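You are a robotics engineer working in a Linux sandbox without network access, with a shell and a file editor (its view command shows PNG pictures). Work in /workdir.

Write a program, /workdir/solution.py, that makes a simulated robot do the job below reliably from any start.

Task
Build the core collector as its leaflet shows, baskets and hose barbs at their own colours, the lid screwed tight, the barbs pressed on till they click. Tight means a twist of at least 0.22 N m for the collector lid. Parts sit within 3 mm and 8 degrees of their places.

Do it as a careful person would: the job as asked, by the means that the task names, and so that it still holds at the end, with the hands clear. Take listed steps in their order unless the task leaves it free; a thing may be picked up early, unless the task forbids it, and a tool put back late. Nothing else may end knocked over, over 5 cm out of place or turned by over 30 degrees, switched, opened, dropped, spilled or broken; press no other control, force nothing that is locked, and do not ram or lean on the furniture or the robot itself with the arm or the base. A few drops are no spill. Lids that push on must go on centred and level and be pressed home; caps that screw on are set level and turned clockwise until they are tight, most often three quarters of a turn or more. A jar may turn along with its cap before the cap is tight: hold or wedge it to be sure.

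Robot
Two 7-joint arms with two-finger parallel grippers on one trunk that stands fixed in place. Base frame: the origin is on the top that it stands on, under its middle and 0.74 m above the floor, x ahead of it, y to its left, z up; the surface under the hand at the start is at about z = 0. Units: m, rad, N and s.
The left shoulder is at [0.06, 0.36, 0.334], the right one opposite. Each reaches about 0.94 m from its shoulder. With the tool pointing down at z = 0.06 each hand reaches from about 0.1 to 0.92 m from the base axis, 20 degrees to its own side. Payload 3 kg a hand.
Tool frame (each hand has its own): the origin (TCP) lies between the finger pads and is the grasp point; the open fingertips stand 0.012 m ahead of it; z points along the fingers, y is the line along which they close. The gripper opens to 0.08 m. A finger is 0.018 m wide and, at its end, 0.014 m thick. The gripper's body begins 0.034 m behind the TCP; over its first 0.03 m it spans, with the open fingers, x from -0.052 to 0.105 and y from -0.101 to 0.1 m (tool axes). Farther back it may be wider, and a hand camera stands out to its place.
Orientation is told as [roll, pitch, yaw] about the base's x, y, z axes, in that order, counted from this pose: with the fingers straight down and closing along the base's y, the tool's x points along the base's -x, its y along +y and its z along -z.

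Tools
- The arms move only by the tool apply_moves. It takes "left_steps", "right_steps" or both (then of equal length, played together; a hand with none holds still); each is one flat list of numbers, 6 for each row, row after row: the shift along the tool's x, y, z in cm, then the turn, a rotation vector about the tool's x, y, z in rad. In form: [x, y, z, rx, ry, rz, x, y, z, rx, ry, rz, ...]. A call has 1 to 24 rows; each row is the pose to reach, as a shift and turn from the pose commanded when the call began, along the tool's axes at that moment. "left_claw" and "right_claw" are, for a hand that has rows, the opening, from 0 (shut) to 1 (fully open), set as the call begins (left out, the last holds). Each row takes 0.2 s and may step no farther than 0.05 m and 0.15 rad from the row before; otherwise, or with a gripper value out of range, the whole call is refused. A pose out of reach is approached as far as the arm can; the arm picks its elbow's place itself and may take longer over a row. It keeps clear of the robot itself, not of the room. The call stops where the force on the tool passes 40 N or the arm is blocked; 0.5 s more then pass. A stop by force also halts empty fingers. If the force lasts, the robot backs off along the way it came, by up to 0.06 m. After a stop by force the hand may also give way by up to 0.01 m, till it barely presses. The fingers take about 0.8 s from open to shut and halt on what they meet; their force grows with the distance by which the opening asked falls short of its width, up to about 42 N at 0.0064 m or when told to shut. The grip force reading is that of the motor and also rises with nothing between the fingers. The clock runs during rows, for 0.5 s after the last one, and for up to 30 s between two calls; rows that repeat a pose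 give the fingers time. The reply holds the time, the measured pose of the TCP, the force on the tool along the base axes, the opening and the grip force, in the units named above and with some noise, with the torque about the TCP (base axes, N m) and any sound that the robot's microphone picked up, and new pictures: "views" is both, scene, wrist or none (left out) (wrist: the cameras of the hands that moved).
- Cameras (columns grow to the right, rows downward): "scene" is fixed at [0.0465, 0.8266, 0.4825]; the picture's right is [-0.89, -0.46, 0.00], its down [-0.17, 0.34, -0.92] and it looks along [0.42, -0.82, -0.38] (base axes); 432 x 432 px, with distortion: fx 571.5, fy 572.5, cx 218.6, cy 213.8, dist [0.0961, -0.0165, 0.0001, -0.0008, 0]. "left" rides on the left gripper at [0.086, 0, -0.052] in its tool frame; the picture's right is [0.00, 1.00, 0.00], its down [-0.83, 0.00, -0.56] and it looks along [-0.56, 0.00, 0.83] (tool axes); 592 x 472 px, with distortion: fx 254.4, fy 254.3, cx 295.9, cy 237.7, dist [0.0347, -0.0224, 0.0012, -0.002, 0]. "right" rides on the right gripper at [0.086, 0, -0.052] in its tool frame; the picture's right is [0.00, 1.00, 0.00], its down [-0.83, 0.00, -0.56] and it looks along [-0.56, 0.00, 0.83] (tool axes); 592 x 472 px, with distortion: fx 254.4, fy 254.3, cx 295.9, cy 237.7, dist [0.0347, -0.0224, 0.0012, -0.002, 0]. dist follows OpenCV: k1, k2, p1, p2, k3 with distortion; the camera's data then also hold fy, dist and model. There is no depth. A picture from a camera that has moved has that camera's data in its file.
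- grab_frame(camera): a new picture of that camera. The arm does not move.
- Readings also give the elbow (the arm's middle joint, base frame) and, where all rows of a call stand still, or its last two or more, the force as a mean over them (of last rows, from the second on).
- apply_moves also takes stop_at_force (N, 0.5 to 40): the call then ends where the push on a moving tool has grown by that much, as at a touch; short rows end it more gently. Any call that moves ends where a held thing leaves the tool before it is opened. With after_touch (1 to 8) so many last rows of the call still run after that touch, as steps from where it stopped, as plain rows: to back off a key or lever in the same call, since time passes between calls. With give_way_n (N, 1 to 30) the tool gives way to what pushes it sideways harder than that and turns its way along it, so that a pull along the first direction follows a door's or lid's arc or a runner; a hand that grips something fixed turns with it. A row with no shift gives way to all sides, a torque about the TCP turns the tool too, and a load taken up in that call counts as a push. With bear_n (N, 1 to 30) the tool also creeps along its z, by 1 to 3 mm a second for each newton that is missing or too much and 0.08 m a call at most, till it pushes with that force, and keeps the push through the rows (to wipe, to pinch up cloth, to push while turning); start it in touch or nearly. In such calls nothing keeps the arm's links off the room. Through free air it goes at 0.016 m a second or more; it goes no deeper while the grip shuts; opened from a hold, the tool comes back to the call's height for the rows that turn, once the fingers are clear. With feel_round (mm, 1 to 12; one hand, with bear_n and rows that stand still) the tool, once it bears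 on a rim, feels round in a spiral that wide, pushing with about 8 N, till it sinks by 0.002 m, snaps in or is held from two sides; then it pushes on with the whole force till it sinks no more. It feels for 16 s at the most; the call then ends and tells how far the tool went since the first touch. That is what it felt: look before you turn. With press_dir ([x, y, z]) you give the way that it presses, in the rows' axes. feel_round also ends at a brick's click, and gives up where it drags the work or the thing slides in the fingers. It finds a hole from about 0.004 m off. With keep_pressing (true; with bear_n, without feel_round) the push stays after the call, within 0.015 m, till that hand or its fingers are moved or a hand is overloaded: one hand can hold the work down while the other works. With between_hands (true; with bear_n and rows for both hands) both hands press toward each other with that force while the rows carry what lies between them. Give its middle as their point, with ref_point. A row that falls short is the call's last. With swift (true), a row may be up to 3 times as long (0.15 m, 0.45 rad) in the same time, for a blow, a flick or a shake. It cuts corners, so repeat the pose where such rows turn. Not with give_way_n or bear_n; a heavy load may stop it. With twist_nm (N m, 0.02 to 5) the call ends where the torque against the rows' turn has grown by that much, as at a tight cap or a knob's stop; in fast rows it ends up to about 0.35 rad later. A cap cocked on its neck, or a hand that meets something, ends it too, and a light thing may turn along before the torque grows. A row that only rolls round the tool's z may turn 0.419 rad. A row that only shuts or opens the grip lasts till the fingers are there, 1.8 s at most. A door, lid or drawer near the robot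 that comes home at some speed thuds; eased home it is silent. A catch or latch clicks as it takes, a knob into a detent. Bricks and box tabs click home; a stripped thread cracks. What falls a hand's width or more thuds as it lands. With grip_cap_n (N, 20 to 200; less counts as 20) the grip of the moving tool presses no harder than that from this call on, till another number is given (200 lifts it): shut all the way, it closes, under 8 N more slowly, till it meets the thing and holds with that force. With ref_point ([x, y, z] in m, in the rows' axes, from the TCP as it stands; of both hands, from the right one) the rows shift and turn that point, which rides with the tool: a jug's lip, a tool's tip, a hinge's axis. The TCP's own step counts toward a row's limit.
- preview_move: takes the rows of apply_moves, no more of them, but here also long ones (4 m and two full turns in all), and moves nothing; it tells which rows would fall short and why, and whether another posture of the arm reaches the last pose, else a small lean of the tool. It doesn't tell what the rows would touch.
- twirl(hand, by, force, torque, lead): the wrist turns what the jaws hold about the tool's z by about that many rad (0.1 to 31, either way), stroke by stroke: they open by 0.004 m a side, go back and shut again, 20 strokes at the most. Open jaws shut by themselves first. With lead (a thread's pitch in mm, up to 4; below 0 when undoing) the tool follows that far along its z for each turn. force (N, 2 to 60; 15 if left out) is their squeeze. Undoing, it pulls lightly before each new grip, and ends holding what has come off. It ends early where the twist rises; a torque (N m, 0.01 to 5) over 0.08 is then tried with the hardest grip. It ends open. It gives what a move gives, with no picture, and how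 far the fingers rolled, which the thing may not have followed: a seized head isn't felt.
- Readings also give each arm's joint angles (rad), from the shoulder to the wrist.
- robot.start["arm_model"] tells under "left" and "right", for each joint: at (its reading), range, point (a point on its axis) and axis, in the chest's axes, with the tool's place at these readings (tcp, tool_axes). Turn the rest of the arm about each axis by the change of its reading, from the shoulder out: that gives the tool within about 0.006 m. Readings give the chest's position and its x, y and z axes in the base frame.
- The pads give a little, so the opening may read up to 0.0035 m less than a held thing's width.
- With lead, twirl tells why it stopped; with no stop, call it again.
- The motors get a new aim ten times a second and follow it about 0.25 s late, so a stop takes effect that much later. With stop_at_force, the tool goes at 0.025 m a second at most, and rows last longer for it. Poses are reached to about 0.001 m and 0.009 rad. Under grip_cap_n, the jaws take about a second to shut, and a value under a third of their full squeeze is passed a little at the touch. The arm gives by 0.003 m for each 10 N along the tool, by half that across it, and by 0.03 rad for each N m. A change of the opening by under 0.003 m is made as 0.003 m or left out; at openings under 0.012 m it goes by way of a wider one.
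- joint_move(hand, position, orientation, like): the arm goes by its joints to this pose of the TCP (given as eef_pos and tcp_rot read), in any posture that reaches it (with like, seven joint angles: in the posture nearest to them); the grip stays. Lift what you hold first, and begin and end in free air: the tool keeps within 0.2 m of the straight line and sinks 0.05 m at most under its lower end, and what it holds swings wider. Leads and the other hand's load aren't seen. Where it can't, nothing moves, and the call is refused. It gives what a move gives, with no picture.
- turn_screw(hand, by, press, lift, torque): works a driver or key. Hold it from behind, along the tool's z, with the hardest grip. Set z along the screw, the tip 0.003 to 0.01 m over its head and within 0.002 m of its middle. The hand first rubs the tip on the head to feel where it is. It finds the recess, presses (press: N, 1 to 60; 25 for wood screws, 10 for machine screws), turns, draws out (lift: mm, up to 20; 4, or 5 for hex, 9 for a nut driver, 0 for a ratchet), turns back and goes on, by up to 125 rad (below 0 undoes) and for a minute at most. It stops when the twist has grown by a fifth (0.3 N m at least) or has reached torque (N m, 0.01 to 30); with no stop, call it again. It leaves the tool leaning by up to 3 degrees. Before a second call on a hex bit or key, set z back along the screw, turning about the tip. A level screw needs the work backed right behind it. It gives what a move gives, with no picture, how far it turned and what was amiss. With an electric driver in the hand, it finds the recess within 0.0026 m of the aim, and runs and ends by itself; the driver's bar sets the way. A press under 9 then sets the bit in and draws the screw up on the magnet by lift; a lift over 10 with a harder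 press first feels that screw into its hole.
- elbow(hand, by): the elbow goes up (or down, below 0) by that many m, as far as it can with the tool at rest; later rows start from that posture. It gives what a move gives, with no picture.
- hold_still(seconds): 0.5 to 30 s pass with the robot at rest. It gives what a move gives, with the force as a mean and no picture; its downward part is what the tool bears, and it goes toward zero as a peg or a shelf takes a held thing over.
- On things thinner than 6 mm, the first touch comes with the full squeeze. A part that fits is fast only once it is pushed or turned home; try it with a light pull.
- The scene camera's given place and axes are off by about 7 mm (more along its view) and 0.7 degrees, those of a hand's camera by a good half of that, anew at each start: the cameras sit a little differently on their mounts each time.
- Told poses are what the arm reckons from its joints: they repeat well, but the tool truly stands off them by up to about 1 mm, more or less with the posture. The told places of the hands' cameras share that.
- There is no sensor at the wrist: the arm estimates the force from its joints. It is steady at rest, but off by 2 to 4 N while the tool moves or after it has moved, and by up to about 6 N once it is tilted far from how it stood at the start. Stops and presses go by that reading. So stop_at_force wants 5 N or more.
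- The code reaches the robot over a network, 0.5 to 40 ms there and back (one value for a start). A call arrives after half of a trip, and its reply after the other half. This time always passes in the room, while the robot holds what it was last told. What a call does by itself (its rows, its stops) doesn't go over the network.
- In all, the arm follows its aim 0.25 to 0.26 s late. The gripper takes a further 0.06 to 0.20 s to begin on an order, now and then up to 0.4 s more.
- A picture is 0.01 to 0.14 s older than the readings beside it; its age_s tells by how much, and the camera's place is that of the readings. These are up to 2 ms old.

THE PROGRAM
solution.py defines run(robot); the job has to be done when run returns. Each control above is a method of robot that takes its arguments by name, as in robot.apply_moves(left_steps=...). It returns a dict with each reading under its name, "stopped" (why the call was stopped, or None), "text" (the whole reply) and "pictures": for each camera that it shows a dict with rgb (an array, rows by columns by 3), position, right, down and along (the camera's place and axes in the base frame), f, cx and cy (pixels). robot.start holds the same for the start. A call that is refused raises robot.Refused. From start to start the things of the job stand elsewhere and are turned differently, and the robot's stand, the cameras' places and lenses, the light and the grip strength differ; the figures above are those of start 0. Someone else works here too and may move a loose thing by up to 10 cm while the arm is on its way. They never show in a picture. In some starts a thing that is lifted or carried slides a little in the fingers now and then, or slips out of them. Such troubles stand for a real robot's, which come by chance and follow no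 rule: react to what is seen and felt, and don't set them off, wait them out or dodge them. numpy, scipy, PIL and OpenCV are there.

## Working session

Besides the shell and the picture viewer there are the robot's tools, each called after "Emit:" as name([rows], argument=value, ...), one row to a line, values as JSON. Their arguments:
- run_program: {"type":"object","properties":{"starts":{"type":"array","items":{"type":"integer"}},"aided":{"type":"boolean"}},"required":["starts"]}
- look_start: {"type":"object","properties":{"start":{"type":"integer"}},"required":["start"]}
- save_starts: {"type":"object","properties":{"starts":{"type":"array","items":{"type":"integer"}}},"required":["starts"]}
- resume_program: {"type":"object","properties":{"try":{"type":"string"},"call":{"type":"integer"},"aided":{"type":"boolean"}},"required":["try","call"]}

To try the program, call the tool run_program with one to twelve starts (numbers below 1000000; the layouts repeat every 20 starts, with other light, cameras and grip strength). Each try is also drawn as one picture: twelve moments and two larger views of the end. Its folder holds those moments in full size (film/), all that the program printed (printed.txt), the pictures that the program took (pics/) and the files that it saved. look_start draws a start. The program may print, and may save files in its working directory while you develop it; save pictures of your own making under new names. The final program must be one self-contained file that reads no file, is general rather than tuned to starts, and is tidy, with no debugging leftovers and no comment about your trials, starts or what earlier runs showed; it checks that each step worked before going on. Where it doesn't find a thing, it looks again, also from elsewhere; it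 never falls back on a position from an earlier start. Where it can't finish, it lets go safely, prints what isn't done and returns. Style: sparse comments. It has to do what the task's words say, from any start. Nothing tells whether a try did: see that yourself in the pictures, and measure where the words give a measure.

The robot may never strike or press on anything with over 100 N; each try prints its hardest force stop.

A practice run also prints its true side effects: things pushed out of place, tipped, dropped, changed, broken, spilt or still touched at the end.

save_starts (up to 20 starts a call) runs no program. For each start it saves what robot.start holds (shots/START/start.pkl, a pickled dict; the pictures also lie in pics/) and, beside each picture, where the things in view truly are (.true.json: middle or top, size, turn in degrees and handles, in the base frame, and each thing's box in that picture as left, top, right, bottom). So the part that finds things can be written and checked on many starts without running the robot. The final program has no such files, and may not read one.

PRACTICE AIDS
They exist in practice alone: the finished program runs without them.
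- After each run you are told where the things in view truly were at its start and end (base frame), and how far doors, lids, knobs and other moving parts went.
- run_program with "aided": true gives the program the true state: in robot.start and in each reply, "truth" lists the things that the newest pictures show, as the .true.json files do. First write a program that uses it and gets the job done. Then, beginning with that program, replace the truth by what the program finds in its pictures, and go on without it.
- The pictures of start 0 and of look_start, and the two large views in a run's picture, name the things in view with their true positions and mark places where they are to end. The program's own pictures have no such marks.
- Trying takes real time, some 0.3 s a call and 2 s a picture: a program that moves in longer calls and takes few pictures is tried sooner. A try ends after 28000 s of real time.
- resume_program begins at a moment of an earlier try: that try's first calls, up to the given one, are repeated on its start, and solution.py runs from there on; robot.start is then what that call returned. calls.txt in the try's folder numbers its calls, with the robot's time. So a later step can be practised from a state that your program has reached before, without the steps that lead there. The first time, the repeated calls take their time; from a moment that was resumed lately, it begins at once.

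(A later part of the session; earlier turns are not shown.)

```bash
cd /workdir/dev; ls; wc -l s*.py; cat mk.sh; cat s5.py
```

```text
ba.py
base0.py
c1.py
cal0.npy
cal_003_start0_right.npy
cal_004_start1_left.npy
cal_004_start1_right.npy
cal_004_start6_left.npy
cal_004_start6_right.npy
cupfit.npy
d1.py
d2.py
devtop.py
e1.py
e10.py
e11.py
e2.py
e3.py
e4.py
e5.py
e6.py
e7.py
e8.py
e9.py
ed.py
harness.py
kin.py
lay.py
lay2.py
lg.py
m1.py
m2.py
m3.py
m4.py
m5.py
mk.sh
motion.py
rep.sh
s1.py
s2.py
s3.py
s4.py
s5.py
sh.py
t1.py
t10.py
t11.py
t12.py
t2.py
t3.py
t4.py
t5.py
t6.py
t7.py
t8.py
t9.py
tl.py
vw.py
  215 s1.py
  199 s2.py
  289 s3.py
  290 s4.py
  377 s5.py
    7 sh.py
 1377 total
#!/bin/bash
# mk.sh [dev|peek|final] [extra file]
cd /workdir/dev
if [ "$1" = final ]; then cat s1.py s2.py s3.py s4.py s5.py | python3 -c "
import sys
print(''.join(l for l in sys.stdin if not l.rstrip().endswith('#dev')),end='')" > ../solution.py
else cat s1.py s2.py s3.py s4.py s5.py devtop.py $2 harness.py > ../solution.py
[ "$1" = peek ] && sed -i 's/^PEEK=False/PEEK=True/' ../solution.py
fi
python3 -m py_compile ../solution.py && wc -l ../solution.py


STATIONS = ((0.40, 0.20, 0.0), (0.36, 0.34, 0.4), (0.42, 0.18, -0.8))
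# Shifts and turns to try when a part does not go in at once.
SEEK = [(0.0, 0.0, 0.0)] + [(r, a + k * math.pi / 6, (0.0, 0.09, -0.09)[i % 3] * k)
                            for k, r in enumerate((0.0012, 0.0022)) for i, a in enumerate(angles(6))]


class Job:
    def __init__(self, robot):
        self.arms = [Arm(robot, side) for side in ("left", "right")]
        self.arm = self.arms[1]
        self.world = World()
        self.planner = Planner(self.world, self.arms)
        self.hints, self.last_grasp = [], None

    def use(self, arm):
        for other in self.arms:
            if other is not arm:
                other.park()
        arm.unpark()
        self.arm = arm

    def overview(self, x, y, yaw):
        middle = self.world.ground.middle[1] / 2 if self.world.ground else 0.0
        for arm in self.arms:
            arm.rise(0.2, 0.035)
        for arm in sorted(self.arms, key=lambda a: a.sign * a.p[1]):
            arm.unpark()
            arm.move([x, middle + arm.sign * y, 0.31], tool_axes(arm.sign * yaw, 0.36), step=0.045)
        return [arm.look() for arm in self.arms]

    def calibrate(self, arm):
        """Finds how the camera sits on the hand, from four views of the empty cup."""
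        self.use(arm)
        cup, views = self.world["cup"], []
        for swing, past, z, pitch in ((0.0, 0.0, 0.15, 0.5), (-1.2, 0.02, 0.14, 0), (0.3, 0.02, 0.14, 0), (1.8, 0.02, 0.14, 0)):
            yaw = arm.bearing(cup.p) - arm.sign * swing
            arm.move(at_height(cup.p + past * heading(yaw), z), tool_axes(yaw, pitch))
            views.append(arm.look())
        for shift in sorted(itertools.product((0, -0.007, 0.007), repeat=3), key=np.linalg.norm):
            for view in views:
                view.seat(np.r_[shift, 0, 0, 0])
            found = fit(cup, views, (0.006, 0.006, 0, 0, 0, 0), reaches=(14, 10, 7, 5, 3, 2, 2),
                        mount_spread=(0.005,) * 3 + (0.008,) * 3)
            note("calib", arm.side, found.body, views[0].mount * 1e3, found.support)  #dev
            if found.support > 0.85:
                arm.mount, self.world.bodies["cup"] = views[0].mount, found.body
                return
        raise Trouble("the views of the cup do not agree")

    def prepare(self, station):
        views = self.overview(*station)
        for arm, view in zip(self.arms, views):
            arm.gain = white_balance(view)
            view.balance(arm.gain)
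        if not any(self.world.follow("cup", [view]) for view in sorted(views, key=lambda v: abs(v.p[1]))):
            raise Trouble("the cup is not to be seen")
        for arm, view in zip(self.arms, views):
            self.calibrate(arm)
            view.seat(arm.mount)
        for name in SEARCH_ORDER:
            if name in (SEARCH_ORDER[0], SEARCH_ORDER[4]):
                self.world.ground = Ground(views, self.world.bodies.values())
            self.world.search(name, views)

    def survey(self, wanted):
        """Looks the whole place over again, from further stations while the wanted part is missing."""
        world = self.world
        loose = [name for name in SEARCH_ORDER if name not in world.built]
        before = {name: world.bodies.pop(name) for name in loose if name in world.bodies}
        for station in STATIONS:
            views = self.overview(*station)
            anchored = world.follow("lid" if "lid" in world.built else "cup", views)
            for name, body in before.items():
                if name not in world.bodies and name != wanted:
                    world.confirm(body, views)
            for name in loose:
                if name not in world.bodies:
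                    world.search(name, views, [b for b in [*before.values(), *self.hints] if b.name == name])
            if anchored and wanted in world.bodies:
                return

    def travel(self, p, R, opening=None):
        """Goes up, over everything and down to the pose."""
        arm = self.arm
        hand = hand_points(round(opening or arm.width, 3))
        if arm.held:
            hand = np.vstack([hand, arm.held.world(arm.held.skin())])
        name = arm.held.name if arm.held else None
        near = apart(arm.p, p) < 0.03 and np.linalg.norm(turn_of(arm.R.T @ R)) < 0.3
        via = p if near else arm.outside(p)
        for z in np.arange(max(p[2], 0.13), 0.26, 0.02):
            way = arm.path(at_height(via, z), R, 0.03, 0.3)
            if all(self.planner.room(at_height(q, z) + hand @ S.T, name) > 0.015 for q, S in way[:-1]):
                break
        if not near:
            arm.rise(z)
            arm.move(at_height(via, z), R, opening=opening)
        if near or apart(via, p) > 0.003:
            arm.move(at_height(p, max(p[2], arm.p[2])), R, step=0.02, opening=opening)
        if arm.p[2] > p[2] + 0.003:
            arm.move(p, R, step=0.02)

    def approach(self, name, grasps, goals, may_clear):
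        """Hovers over the part until a close look bears out the plan."""
        world = self.world
        for _ in range(4):
            body = world[name]
            plan = self.planner.plan(body, grasps(body), goals(body))
            if not plan.goal:
                if not may_clear:
                    raise Trouble(f"there is no room to grasp the {name}")
                blocker = self.planner.blocker(body, grasps(body), goals(body))
                self.set_down(self.take(blocker.name, top_grasps, self.planner.resting_goals, False).goal)
                continue
            note("plan", body, plan.arm.side, round(plan.cost, 1), plan.grasp.p * 1e3, plan.grasp.opening, "goal", plan.goal.p * 1e3)  #dev
            self.use(plan.arm)
            self.last_grasp, p = (plan.arm, body.R @ plan.grasp.R), body.world(plan.grasp.p)
            tops = [b.world(b.skin())[:, 2].max() for b in world.bodies.values() if apart(b.p, p) < b.radius + 0.05]
            hover, views = at_height(p, max(p[2] + 0.04, max(tops) + 0.03, 0.085)), []
            tag("near " + name)  #dev
            self.travel(hover + 0.065 * UP, body.R @ plan.grasp.R, plan.grasp.opening)
            views.append(self.arm.look())
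            self.arm.move(hover, body.R @ plan.grasp.R, step=0.02)
            views.append(self.arm.look())
            if not (world.confirm(body, views) or world.search(name, views[1:])):
                raise Trouble("it is not where it was")
            if apart(world[name].middle, body.middle) < 0.006 and np.linalg.norm(turn_of(world[name].R @ body.R.T)) < 0.2:
                return plan
        raise Trouble("it is seen somewhere else each time")

    def close_on(self, body, grasp):
        """Gives the body as the closing fingers have centred it."""
        arm, p, R = self.arm, body.world(grasp.p), body.R @ grasp.R
        arm.move(at_height(p, arm.p[2]), R)
        if arm.sink(p + 0.01 * UP, R, step=0.004, force=8) > 0.004 or arm.sink(p, R, step=0.002) > 0.003:
            raise Trouble("something is in the fingers' way")
        arm.grip(0.0)
        if abs(arm.width - KINDS[body.kind].width) > 0.0035:
            raise Trouble("the fingers did not close on it")
        return body.at(body.p + (arm.p - p) @ R[:, 1] * R[:, 1])

    def take(self, name, grasps, goals, may_clear=True):
        plan = self.approach(name, grasps, goals, may_clear)
        self.arm.hold(self.close_on(self.world[name], plan.grasp))
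        self.hints = [self.world.bodies.pop(name)]
        self.arm.move(self.arm.p + 0.03 * UP, step=0.008)
        return plan

    def check_hold(self, view):
        """Refits the part in the hand where it has slid, or where its markings tell more than the grasp did."""
        arm, body = self.arm, self.arm.carried()
        marked = body.wide and body.kind != "sieve"
        close, slid = (fit(body, [view], spread, self.world.others(body.name), arm.R, arm.p, reaches) for spread, reaches in (
            ((0.001, 0.0005, 0.001, 0.015, 0.02, 0.03 * marked), (6, 4, 3, 2, 2)),
            ((0.002, 0.0005, 0.008, 0.02, 0.06, 0.1 * marked), (24, 16, 10, 6, 4, 2, 2))))
        found = slid if slid.support > close.support else close
        ends = np.outer([0.0, body.height], UP)
        shift = np.linalg.norm(view.project(found.body.world(ends)) - view.project(body.world(ends)), axis=1).max()
        note("hold", body, "fit", found.body, [round(f.support, 2) for f in (close, slid)], round(shift, 1), (found.body.p - body.p) @ arm.R * 1e3)  #dev
        if found.support < 0.4:
            raise Trouble("it does not lie in the fingers as it should")
        if shift > 4.5 or marked:
            arm.hold(found.body if shift > 4.5 else close.body)

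    def let_go(self):
        arm, body = self.arm, self.arm.carried()
        arm.held, self.hints = None, [body]
        self.world.bodies[body.name] = body
        arm.grip(KINDS[body.kind].release)
        arm.move(arm.p + 0.025 * UP, step=0.006)

    def set_down(self, goal):
        arm = self.arm
        p, R = arm.pose_for(goal)
        self.travel(p + 0.04 * UP, R)
        arm.sink(p + 0.008 * UP, R, step=0.004, force=8)
        arm.sink(p - 0.0005 * UP, R, step=0.001, force=6)
        self.let_go()
        self.world.bodies[goal.name] = self.world.at_rest(self.world[goal.name])

    def stand_up(self, name):
        body, planner = self.world[name], self.planner
        if planner.plan(body, steep_grasps(body), planner.standing_goals(body)).cost > 4:
            self.set_down(self.take(name, top_grasps, planner.lying_goals).goal)
        self.set_down(self.take(name, steep_grasps, planner.standing_goals).goal)

    def line_up(self, plan):
        """Looks at the collector and at the part in hand; gives the goal as it then stands."""
        arm, world, goal = self.arm, self.world, plan.goal
        anchor = {"basket": "carousel", "barb": "lid"}.get(goal.kind, "cup")
        entry = KINDS[goal.kind].entry
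        for _ in range(3):
            seat = world.seat(goal.name)
            p, R = arm.pose_for(goal.at(at_height(goal.p, max(entry, 0.066) + 0.02)))
            self.travel(p - 0.045 * goal.wide * unit(at_height(R[:, 0], 0.0)), R)
            tag("off " + goal.name)  #dev
            views = [arm.look()]
            self.check_hold(views[0])
            if not world.follow(anchor, views):
                raise Trouble(f"the {anchor} is not where it was")
            if apart(world.seat(goal.name).p, seat.p) < 0.006:
                break
            goal = self.planner.best_goal(arm, plan.grasp, self.planner.seats(goal), arm.yaw_at(arm.p, arm.R)).goal
            if not goal:
                raise Trouble("its place can't be reached with this grasp")
        goal = goal.at(at_height(world.seat(goal.name).p, goal.p[2]))
        arm.move(*arm.pose_for(goal.at(at_height(goal.p, max(entry, 0.066) + 0.02))), step=0.015)
        arm.sink(*arm.pose_for(goal.at(at_height(goal.p, entry + 0.01))), step=0.004, force=8)
        tag("over " + goal.name)  #dev
        views.append(arm.look())
        self.check_hold(views[1])
        if not goal.wide:
            world.follow(anchor, views)
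        return goal.at(at_height(world.seat(goal.name).p, goal.p[2]))

    def insert(self, goal, home):
        """Lowers the part until its foot is below the height home, feeling round where it lands on an edge."""
        arm, entry = self.arm, KINDS[goal.kind].entry
        depth = goal.p[2] - (0.007 if goal.kind == "ring" else 0.001)
        for reach, way, twist in SEEK:
            aim = goal.at(goal.p + reach * heading(way), spin(twist * (goal.kind == "carousel")) @ goal.R)
            for gap in (0.006, 0.004, 0.002):
                arm.attempt(*arm.pose_for(aim.at(at_height(aim.p, entry + gap))), step=0.002, stop_at_force=8)
            note("entry", arm.carried(), "aim", aim.p * 1e3); peek(arm)  #dev
            arm.sink(*arm.pose_for(aim.at(at_height(aim.p, depth))), force=12 if goal.kind == "barb" else 7)
            entry = arm.carried().p[2]
            note("sunk", arm.carried(), arm.force); peek(arm)  #dev
            if entry < home:
                return
            arm.move(arm.p + 0.005 * UP, step=0.002)
        raise Trouble("it does not go in")

    def screw(self, expected):
        """Turns the gripped lid clockwise, stroke by stroke, until it has twice stopped the wrist."""
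        arm, lid = self.arm, self.world["lid"]
        axis, low, turned, stops = arm.p, arm.easy_yaw(arm.p) - 1.6, 0.0, 0
        while stops < 2:
            if turned > expected + 4:
                raise Trouble("the lid does not get tight")
            yaw, slow = arm.yaw_at(arm.p, arm.R), stops or turned > expected - 0.5
            stroke = min(yaw - low, 0.7 if slow else expected - 0.4 - turned)
            depth = min(LID_LEAD * (turned + stroke), LID_LEAD * expected + 0.0005)
            free = arm.attempt(axis - depth * UP, tool_axes(yaw - stroke), swing=0.03 if slow else 0.1, twist_nm=0.3)
            stroke = yaw - arm.yaw_at(arm.p, arm.R)
            turned += stroke
            stops = 0 if free else 1 if stroke > 0.2 else stops + 1
            note("stroke", round(math.degrees(turned)), free, stops, arm.force); peek(arm, "lid", "cup")  #dev
            if not free or yaw - stroke < low + 0.3:
                arm.grip(KINDS["lid"].release)
                lobes = math.floor((low + 3.3 - yaw + stroke) / LOBE) if yaw - stroke < low + 0.8 else 0
                if stops < 2:
                    arm.move(at_height(axis, arm.p[2]), tool_axes(yaw - stroke + lobes * LOBE), swing=0.3, rest=1)
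                    arm.call([(at_height(axis, arm.p[2]), arm.R)] * 2, 0.0)
        self.world.bodies["lid"] = lid.at(at_height(lid.p, LID_TIGHT), spin(-turned) @ righted(lid.R))
        arm.move(arm.p + 0.035 * UP, step=0.006)

    def tighten(self):
        """Makes sure that pressing the barbs on has not eased the lid."""
        world, lid = self.world, self.world["lid"]
        plan = self.planner.plan(lid, top_grasps(lid), [(lid.at(lid.p, spin(-0.3) @ lid.R), 0.0)])
        if not plan.goal:
            raise Trouble("there is no room to grasp the lid")
        self.use(plan.arm)
        self.travel(lid.world(plan.grasp.p) + 0.045 * UP, lid.R @ plan.grasp.R, plan.grasp.opening)
        tag("near lid")  #dev
        if not world.follow("lid", [self.arm.look()]):
            raise Trouble("the lid is not where it was")
        self.close_on(world["lid"], plan.grasp)
        self.screw(0.0)

    def press(self):
        """Pushes the held barb down until it clicks."""
        arm = self.arm
        for force in (28, 33):
            arm.attempt(arm.p - 0.014 * UP, step=0.0008, stop_at_force=force)
            note("pressed", arm.carried(), arm.force, arm.clicked)  #dev
            arm.move(arm.p + max(0.0, arm.force[2] - 3) * 0.0003 * UP, step=0.002)
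            if arm.clicked:
                return
        raise Trouble("the barb does not click")

    def two_looks(self, p):
        """Close views of a spot from two sides."""
        arm, views = self.arm, []
        yaw = arm.yaw_at(p, arm.R)
        for yaw in (yaw, yaw + math.copysign(1.2, arm.easy_yaw(p) - yaw)):
            spots = [(at_height(p + past * heading(yaw), p[2]), tool_axes(yaw, pitch))
                     for past, pitch in ((0.0, 0.0), (0.0, -0.2), (0.02, 0.0), (0.0, 0.2), (-0.03, 0.2))]
            self.travel(*min(spots, key=lambda spot: max(1.0, arm.posture(*spot)[1])))
            views.append(arm.look())
        return views

    def inspect(self, name):
        """Checks that the part sits where it belongs, and that the baskets beside it still do."""
        world = self.world
        tag("done " + name)  #dev
        views = self.two_looks(at_height(world.seat(name).p, max(0.125, world[name].p[2] + world[name].height + 0.03)))
        world.follow({"basket": "carousel", "barb": "lid"}.get(world[name].kind, "cup"), views)
        for other in [b.name for b in world.others(name) if b.kind == world[name].kind == "basket" and b.name in world.built]:
            if world.sits(other, views) is False:
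                world.built.remove(other)
        if not world.sits(name, views):
            raise Trouble("it does not sit right")
        world.built.append(name)

    def install(self, name):
        if self.world[name].fallen:
            self.stand_up(name)
        goal = self.line_up(self.take(name, top_grasps, self.planner.seats))
        self.arm.clicked = False
        self.insert(goal, {"ring": 0.06, "lid": 0.0535, "barb": 0.089}.get(goal.kind, goal.p[2] + 0.003))
        if goal.kind == "barb":
            self.press()
        if goal.kind == "lid":
            self.world.bodies["lid"], self.arm.held = self.arm.carried(), None
            self.screw(LID_TURN)
        else:
            self.let_go()
        self.inspect(name)

    def free_hands(self):
        """Puts down what is held and brings the hand up."""
        arm = self.arm
        with contextlib.suppress(Trouble):
            if arm.held:
                arm.rise(0.14, 0.006)
                body, held = arm.carried(), arm.held
                grasp = Grasp(-held.p @ held.R, held.R.T, 0.0, 0.0)
                goal = self.planner.best_goal(arm, grasp, self.planner.resting_goals(body), arm.yaw_at(arm.p, arm.R)).goal
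                self.set_down(goal or self.hints[0])
        arm.held = None
        with contextlib.suppress(Trouble):
            arm.grip(min(0.08, arm.width + 0.006))
            arm.rise(0.15, 0.008)

    def insist(self, label, step, tries):
        self.planner.failed = []
        for count in range(tries):
            self.last_grasp = None
            try:
                return step(count)
            except Trouble as trouble:
                print(f"{label}: {trouble}.")
                note("TROUBLE", label, trouble)  #dev
                self.planner.failed += [self.last_grasp] if self.last_grasp else []
                self.free_hands()
        raise Trouble(f"{label} failed {tries} times")

    def missing(self):
        return [name for name in STEPS if name not in self.world.built]

    def step(self, name, count):
        if count or name not in self.world.bodies:
            self.survey(name)
        self.install(name)

    def build(self):
        self.insist("first look", lambda count: self.prepare(STATIONS[count % len(STATIONS)]), 4)
        for _ in range(2 * len(STEPS)):
            for name in self.missing()[:1]:
                self.insist(name, functools.partial(self.step, name), 6)
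        if not self.missing():
            self.insist("last check of the lid", lambda count: self.tighten(), 2)


def run(robot):
    job = Job(robot)
    try:
        job.build()
    except (Trouble, robot.Refused) as trouble:
        print(f"Stopped: {trouble}.")
    with contextlib.suppress(Trouble, robot.Refused):
        job.free_hands()
        job.arm.rise(0.25)
    print(f"Not done: {', '.join(job.missing())}." if job.missing() else "The collector is built.")
```

```bash
cd /workdir/dev; cat s4.py
```

```text
class Arm:
    def __init__(self, robot, side):
        self.robot, self.side = robot, side
        self.sign = 1 if side == "left" else -1
        self.shoulder = np.array(robot.start["chest position"]) + [0.06, 0.36 * self.sign, 0.0]
        self.other_shoulder = self.shoulder * [1, -1, 1]
        self.mount, self.gain = np.zeros(6), np.ones(3)
        self.held, self.parked, self.clicked = None, False, False
        self.read(robot.start)

    def read(self, reply):
        self.p = np.array(reply[self.side + "_eef_pos"], float)
        self.R = Rotation.from_euler("xyz", reply[self.side + "_tcp_rot"]).as_matrix() @ DOWNWARD
        self.force = np.array(reply[self.side + "_ft_force"], float)
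        self.width = reply[self.side + "_width"]
        self.stopped = reply["stopped"]
        self.short = "out of reach" in reply["text"]
        self.clicked |= any("heard" in line and "snap" in line for line in reply["text"].splitlines())

    def bearing(self, p):
        return math.atan2(p[1] - self.shoulder[1], p[0] - self.shoulder[0])

    def easy_yaw(self, p):
        """The yaw at which the last joint stands in the middle of its range."""
        return self.bearing(p) - self.sign * 0.785

    def yaw_at(self, p, R):
        return self.easy_yaw(p) + wrap(math.atan2(-R[0, 1], R[1, 1]) - self.easy_yaw(p))

    def posture(self, p, R):
        """The wrist's place with the elbow up, and how awkward the pose is (infinite: out of reach)."""
        z = R[:, 2]
        flange = p - 0.207 * z - self.shoulder
        out = forearm = unit(at_height(flange, 0.0))
        for _ in range(4):
            side = forearm + 0.6 * out
            side = unit(side - (side @ z) * z)
            wrist = flange - 0.088 * side
            span = np.linalg.norm(wrist)
            corner = math.acos(np.clip((span ** 2 + 0.3928 ** 2 - 0.3266 ** 2) / (2 * span * 0.3928), -1, 1))
            slope = math.asin(wrist[2] / span) - corner - 0.2116
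            forearm = math.cos(slope) * unit(at_height(wrist, 0.0)) + math.sin(slope) * UP
        bend = math.atan2(forearm @ side, forearm @ z)
        roll = abs(wrap(math.atan2(np.cross(side, R[:, 0]) @ z, -side @ R[:, 0]) + self.sign * 0.785))
        roll = max(roll, abs(self.yaw_at(p, R) - self.easy_yaw(p)))
        near, beside = np.linalg.norm(flange[:2]), flange + self.shoulder - self.other_shoulder
        past = np.linalg.norm(beside[:2]) - 0.15 * max(0.0, 0.06 - self.sign * beside[1]) / 0.3
        ends = min(apart(p + R @ end, base) for end in HAND_ENDS for base in (self.shoulder, self.other_shoulder))
        if not (span < 0.705 and bend > -0.25 and roll < (2.55 if near > 0.32 else 1.6)
                and near > 0.275 and past > 0.207 and ends > 0.125):
            return wrist + self.shoulder, math.inf
        excess = ((0.38 - near) / 0.04, (span - 0.66) / 0.03, (0.3 - bend) / 0.3, (roll - 1.8) / 0.4,
                  (0.26 - past) / 0.025, (0.16 - ends) / 0.02)
        return wrist + self.shoulder, sum(max(e, 0.0) ** 2 for e in excess)

    def outside(self, p):
        """The nearest place with room to turn the hand beside the arms' bases."""
        base = min(self.shoulder, self.other_shoulder, key=lambda b: apart(b, p))
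        room = 0.33 if base is self.shoulder else 0.28
        return p + max(0.0, room - apart(p, base)) * unit(at_height(p - base, 0.0))

    def call(self, poses, opening=None, **options):
        """Rows count from the measured pose, which makes up for the arm's small lasting errors."""
        rows = [float(v) for p, R in poses for v in (*(100 * (p - self.p) @ self.R), *turn_of(self.R.T @ R))]
        if opening is not None:
            options[self.side + "_claw"] = min(1.0, opening / 0.08)
        reply = self.robot.apply_moves(**{self.side + "_steps": rows}, **options)
        self.read(reply)
        if self.held and self.width < 0.5 * KINDS[self.held.kind].width:
            self.held = None
            raise Trouble("the part has slipped out")
        return reply

    def path(self, p, R, step, swing):
        twist = self.yaw_at(p, R) - self.yaw_at(self.p, self.R)
        lean = turn_of(self.R.T @ spin(-twist) @ R)
        count = math.ceil(max(np.linalg.norm(p - self.p) / step, (abs(twist) + np.linalg.norm(lean)) / swing, 1))
        return [(self.p + (p - self.p) * t, spin(twist * t) @ self.R @ turn(lean * t)) for t in np.arange(1, count + 1) / count]

    def attempt(self, p, R=None, step=0.035, swing=0.13, rest=0, **options):
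        """Moves straight to the pose; False where something stopped it."""
        R = self.R if R is None else R
        while True:
            poses = self.path(np.array(p, float), R, step, swing)
            self.call((poses + poses[-1:] * rest)[:24], **options)
            if self.short:
                raise Trouble("a pose is out of reach")
            if self.stopped or len(poses) <= 24:
                return not self.stopped

    def move(self, p, R=None, **options):
        if not self.attempt(p, R, **options):
            raise Trouble(f"a move was stopped: {self.stopped}")

    def rise(self, z, step=0.02):
        """Goes up, and away from the arms' bases once it is over the parts."""
        if self.p[2] < min(z, 0.13) - 0.002 and apart(self.outside(self.p), self.p) > 0.01:
            self.move(at_height(self.p, min(z, 0.13)), step=step)
        if self.p[2] < z - 0.002 or apart(self.outside(self.p), self.p) > 0.01:
            self.move(self.outside(at_height(self.p, max(z, self.p[2]))), step=step)

    def sink(self, p, R=None, step=0.0015, force=7.0):
        """Goes down gently till it is there or meets something; gives the height still missing."""
        while True:
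            before = self.p[2]
            if self.attempt(p, R, step=step, stop_at_force=force) or before - self.p[2] < 0.003:
                return self.p[2] - p[2]

    def grip(self, opening):
        self.call([(self.p, self.R)] * 2, opening)

    def look(self):
        picture = self.call([(self.p, self.R)], views="wrist")["pictures"][self.side]
        return View(picture, self.p, self.R, self.width, self.mount, self.gain, self.held and self.carried())

    def hold(self, body):
        self.held = body.at((body.p - self.p) @ self.R, self.R.T @ body.R)

    def carried(self):
        return self.held.at(self.p + self.R @ self.held.p, self.R @ self.held.R)

    def pose_for(self, goal):
        """The tool pose that brings the held part to the goal."""
        R = goal.R @ self.held.R.T
        return goal.p - R @ self.held.p, R

    def park(self):
        if not self.parked:
            self.rise(0.2, 0.035)
            self.move([0.44, self.sign * 0.42, 0.32], tool_axes(0.2 * self.sign), step=0.045)
            self.move([0.33, self.sign * 0.70, 0.32], tool_axes(0.9 * self.sign), step=0.045)
            self.parked = True

    def unpark(self):
        if self.parked:
            self.move([0.44, self.sign * 0.42, 0.32], tool_axes(0.2 * self.sign), step=0.045)
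            self.parked = False


@functools.lru_cache
def hand_points(opening):
    """Points on the fingers and the body of the hand, in the tool frame."""
    sections = [(z, 0.0, 0.0145) for z in (0.012, 0.005, -0.002, -0.009)] + [(-0.019, 0.008, 0.022), (-0.029, 0.012, 0.028)]
    points = [(x, side * (opening / 2 + y), z) for z, near, far in sections for y in np.linspace(near, far, 4)
              for x in np.linspace(-0.009, 0.009, 4) for side in (-1, 1)]
    for (x0, x1), half, z in (((-0.025, 0.025), 0.101, -0.034), ((-0.033, 0.033), 0.103, -0.055), ((-0.034, 0.034), 0.103, -0.08),
                              ((0.065, 0.107), 0.02, -0.040), ((0.035, 0.107), 0.02, -0.065), ((-0.052, -0.035), 0.03, -0.05)):
        points += itertools.product(np.linspace(x0, x1, 5), np.linspace(-half, half, 2 + int(half / 0.006)), [z])
    return np.vstack([points] + [r * heading(angles(16)) + z * UP for r, z in ((0.09, -0.11), (0.09, -0.15), (0.06, -0.21))])


# The tool's pose in the frame of the part that it grips.
Grasp = namedtuple("Grasp", "p R opening cost")
Plan = namedtuple("Plan", "cost arm grasp goal")


def low_grasp(body, along, R, opening, cost):
    """A grasp on a lying part, as deep as the fingertips can go; R is the tool's axes with the part along x."""
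    height = 0.0013 - body.radius - (hand_points(opening)[:32] @ R[2]).min()
    return Grasp(along * UP + lying(0).T @ R[:, 2] * height / R[2, 2], lying(0).T @ R, opening, cost)


def top_grasps(body):
    kind = KINDS[body.kind]
    if body.fallen:
        middle, play = (0.023, 0.012) if body.kind == "basket" else (0.009, 0.004)
        return [low_grasp(body, middle + k * play, turn([roll, 0, 0]) @ tool_axes(yaw, pitch), opening,
                          4 * abs(pitch) + 15 * abs(roll) + abs(k) + i)
                for yaw in (0, math.pi) for pitch in (0, -0.25, 0.25) for roll in (0, -0.08, 0.08, -0.16, 0.16)
                for k in (0, -1, 1) for i, opening in enumerate(kind.take)]
    grasps = []
    for yaw in np.radians([72, 108, -72, -108]) if body.kind == "lid" else angles(24):
        point = 0.0622 * heading(yaw + math.pi / 2) if body.kind == "ring" else np.zeros(3)
        for side, pitch in itertools.product((0, math.pi) if body.kind == "ring" else (0,), PITCHES[body.kind]):
            grasps += [Grasp(point + (kind.hold + 0.007 * abs(pitch)) * UP, tool_axes(yaw + side, pitch), opening,
                             (pitch / 0.15) ** 2 + i) for i, opening in enumerate(kind.take)]
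    return grasps


def steep_grasps(body):
    """A lying part taken from over its top end, so that tipping the hand stands it up."""
    return [low_grasp(body, 0.030 if body.kind == "basket" else 0.005, tool_axes(0.0, STEEP), KINDS[body.kind].take[0], 0.0)]


class Planner:
    """Chooses arm, grasp and goal by the arm's posture and the room round the hand."""

    def __init__(self, world, arms):
        self.world, self.arms, self.failed = world, arms, []

    def room(self, points, name):
        gaps = [self.world.ground.distance(points).min()]
        for body in self.world.others(name):
            near = points[np.abs(points - body.middle).max(1) < body.radius + body.height / 2 + 0.02]
            if len(near):
                gaps.append(body.distance(near).min())
        return min(gaps + [0.02])

    def cost(self, arm, body, grasp, opening):
        p, R = body.world(grasp.p), body.R @ grasp.R
        wrist, strain = arm.posture(p, R)
        if strain == math.inf:
            return strain
        points = np.vstack([p + hand_points(opening) @ R.T, wrist - 0.075 * UP])
        room = self.room(points, body.name)
        if room < 0.0006 or (points[:, 2] - self.world.ground.height(points)).min() < 0.0003:
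            return math.inf
        return strain + 0.006 / room

    def best_goal(self, arm, grasp, goals, start, bound=math.inf):
        """Goals are pairs of a posed part and a cost; start is the tool's yaw before."""
        ranked = []
        for goal, cost in goals:
            p, R = goal.world(grasp.p), goal.R @ grasp.R
            if goal.kind == "lid":
                cost += 2 * max(0.0, arm.easy_yaw(p) - arm.yaw_at(p, R))
            ranked.append((cost + 0.25 * abs(arm.yaw_at(p, R) - start), goal))
        best = Plan(bound, arm, grasp, None)
        for cost, goal in sorted(ranked, key=lambda r: r[0]):
            if cost < best.cost:
                cost += self.cost(arm, goal, grasp, KINDS[goal.kind].release)
                if cost < best.cost:
                    best = Plan(cost, arm, grasp, goal)
        return best

    def plan(self, body, grasps, goals):
        best = Plan(math.inf, None, None, None)
        for arm in sorted(self.arms, key=lambda a: a.parked):
            picks = [(grasp.cost + arm.parked + self.cost(arm, body, grasp, grasp.opening)
                      + 2 * sum(a is arm and np.trace(R.T @ body.R @ grasp.R) > 2.9 for a, R in self.failed), grasp)
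                     for grasp in grasps]
            for cost, grasp in sorted(picks, key=lambda r: r[0])[:max(8, 600 // max(1, len(goals)))]:
                if cost < best.cost:
                    start = arm.yaw_at(body.world(grasp.p), body.R @ grasp.R)
                    found = self.best_goal(arm, grasp, goals, start, best.cost - cost)
                    if found.goal:
                        best = found._replace(cost=cost + found.cost)
        return best

    def blocker(self, body, grasps, goals):
        """The loose part to put elsewhere first: a neighbour in the way, or else the part itself."""
        world = self.world
        for other in sorted(world.others(body.name), key=lambda b: apart(b.middle, body.middle) - b.radius)[:4]:
            if other.name not in world.built:
                del world.bodies[other.name]
                helps = self.plan(body, grasps, goals).goal
                world.bodies[other.name] = other
                if helps:
                    return other
        return body

    def seats(self, body):
        seat = self.world.seat(body.name)
        if seat.kind == "carousel":
            return [(seat, 0.0)]
        if seat.kind == "lid":
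            return [(seat.at(seat.p, spin(LID_TURN + a)), 3 * abs(wrap(a))) for a in angles(12)]
        lifts = {"basket": (0.0, 0.005, 0.011), "ring": (0.017,)}.get(seat.kind, (0.0,))
        return [(seat.at(seat.p + lift * UP, spin(yaw)), 800 * (lift - lifts[0])) for lift in lifts for yaw in angles(24)]

    def free_spots(self, body, count):
        """Open places on the board, the roomiest first."""
        ground = self.world.ground
        spots = GRID[::15, ::15].reshape(-1, 3) + 0.014 * UP
        gaps = np.minimum.reduce([ground.distance(spots), ground.inside(spots) + 0.025]
                                 + [other.distance(spots) for other in self.world.others(body.name)])
        order = np.argsort(-gaps)[:count]
        return [at_height(spots[i], BOARD_TOP) for i in order if gaps[i] > body.radius + 0.015 and ground.inside(spots[i]) > 0.025]

    def resting_goals(self, body, tilt=None):
        tilt = body.fallen * math.pi / 2 if tilt is None else tilt
        lift = body.radius * math.sin(tilt)
        return [(body.at(spot + lift * UP, lying(yaw, tilt)), 3 * apart(spot, body.p))
                for spot in self.free_spots(body, 25) for yaw in angles(8)]

    def standing_goals(self, body):
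        """The part is let go leaning a little, as the hand can't tip all the way, and rights itself."""
        return self.resting_goals(body, 0.14 if body.kind == "basket" else 0.22)

    def lying_goals(self, body):
        """Places to lay a slim part where a steep grasp is easy."""
        goals = []
        for spot, arm in itertools.product(self.free_spots(body, 40), self.arms):
            R = lying(arm.bearing(spot))
            goal = body.at(spot + body.radius * UP - R[:, 2] * body.height / 2, R)
            grasp = steep_grasps(goal)[0]
            goals.append((goal, self.cost(arm, goal, grasp, grasp.opening) + 3 * apart(spot, body.p)))
        return sorted(goals, key=lambda g: g[1])[:16]
```

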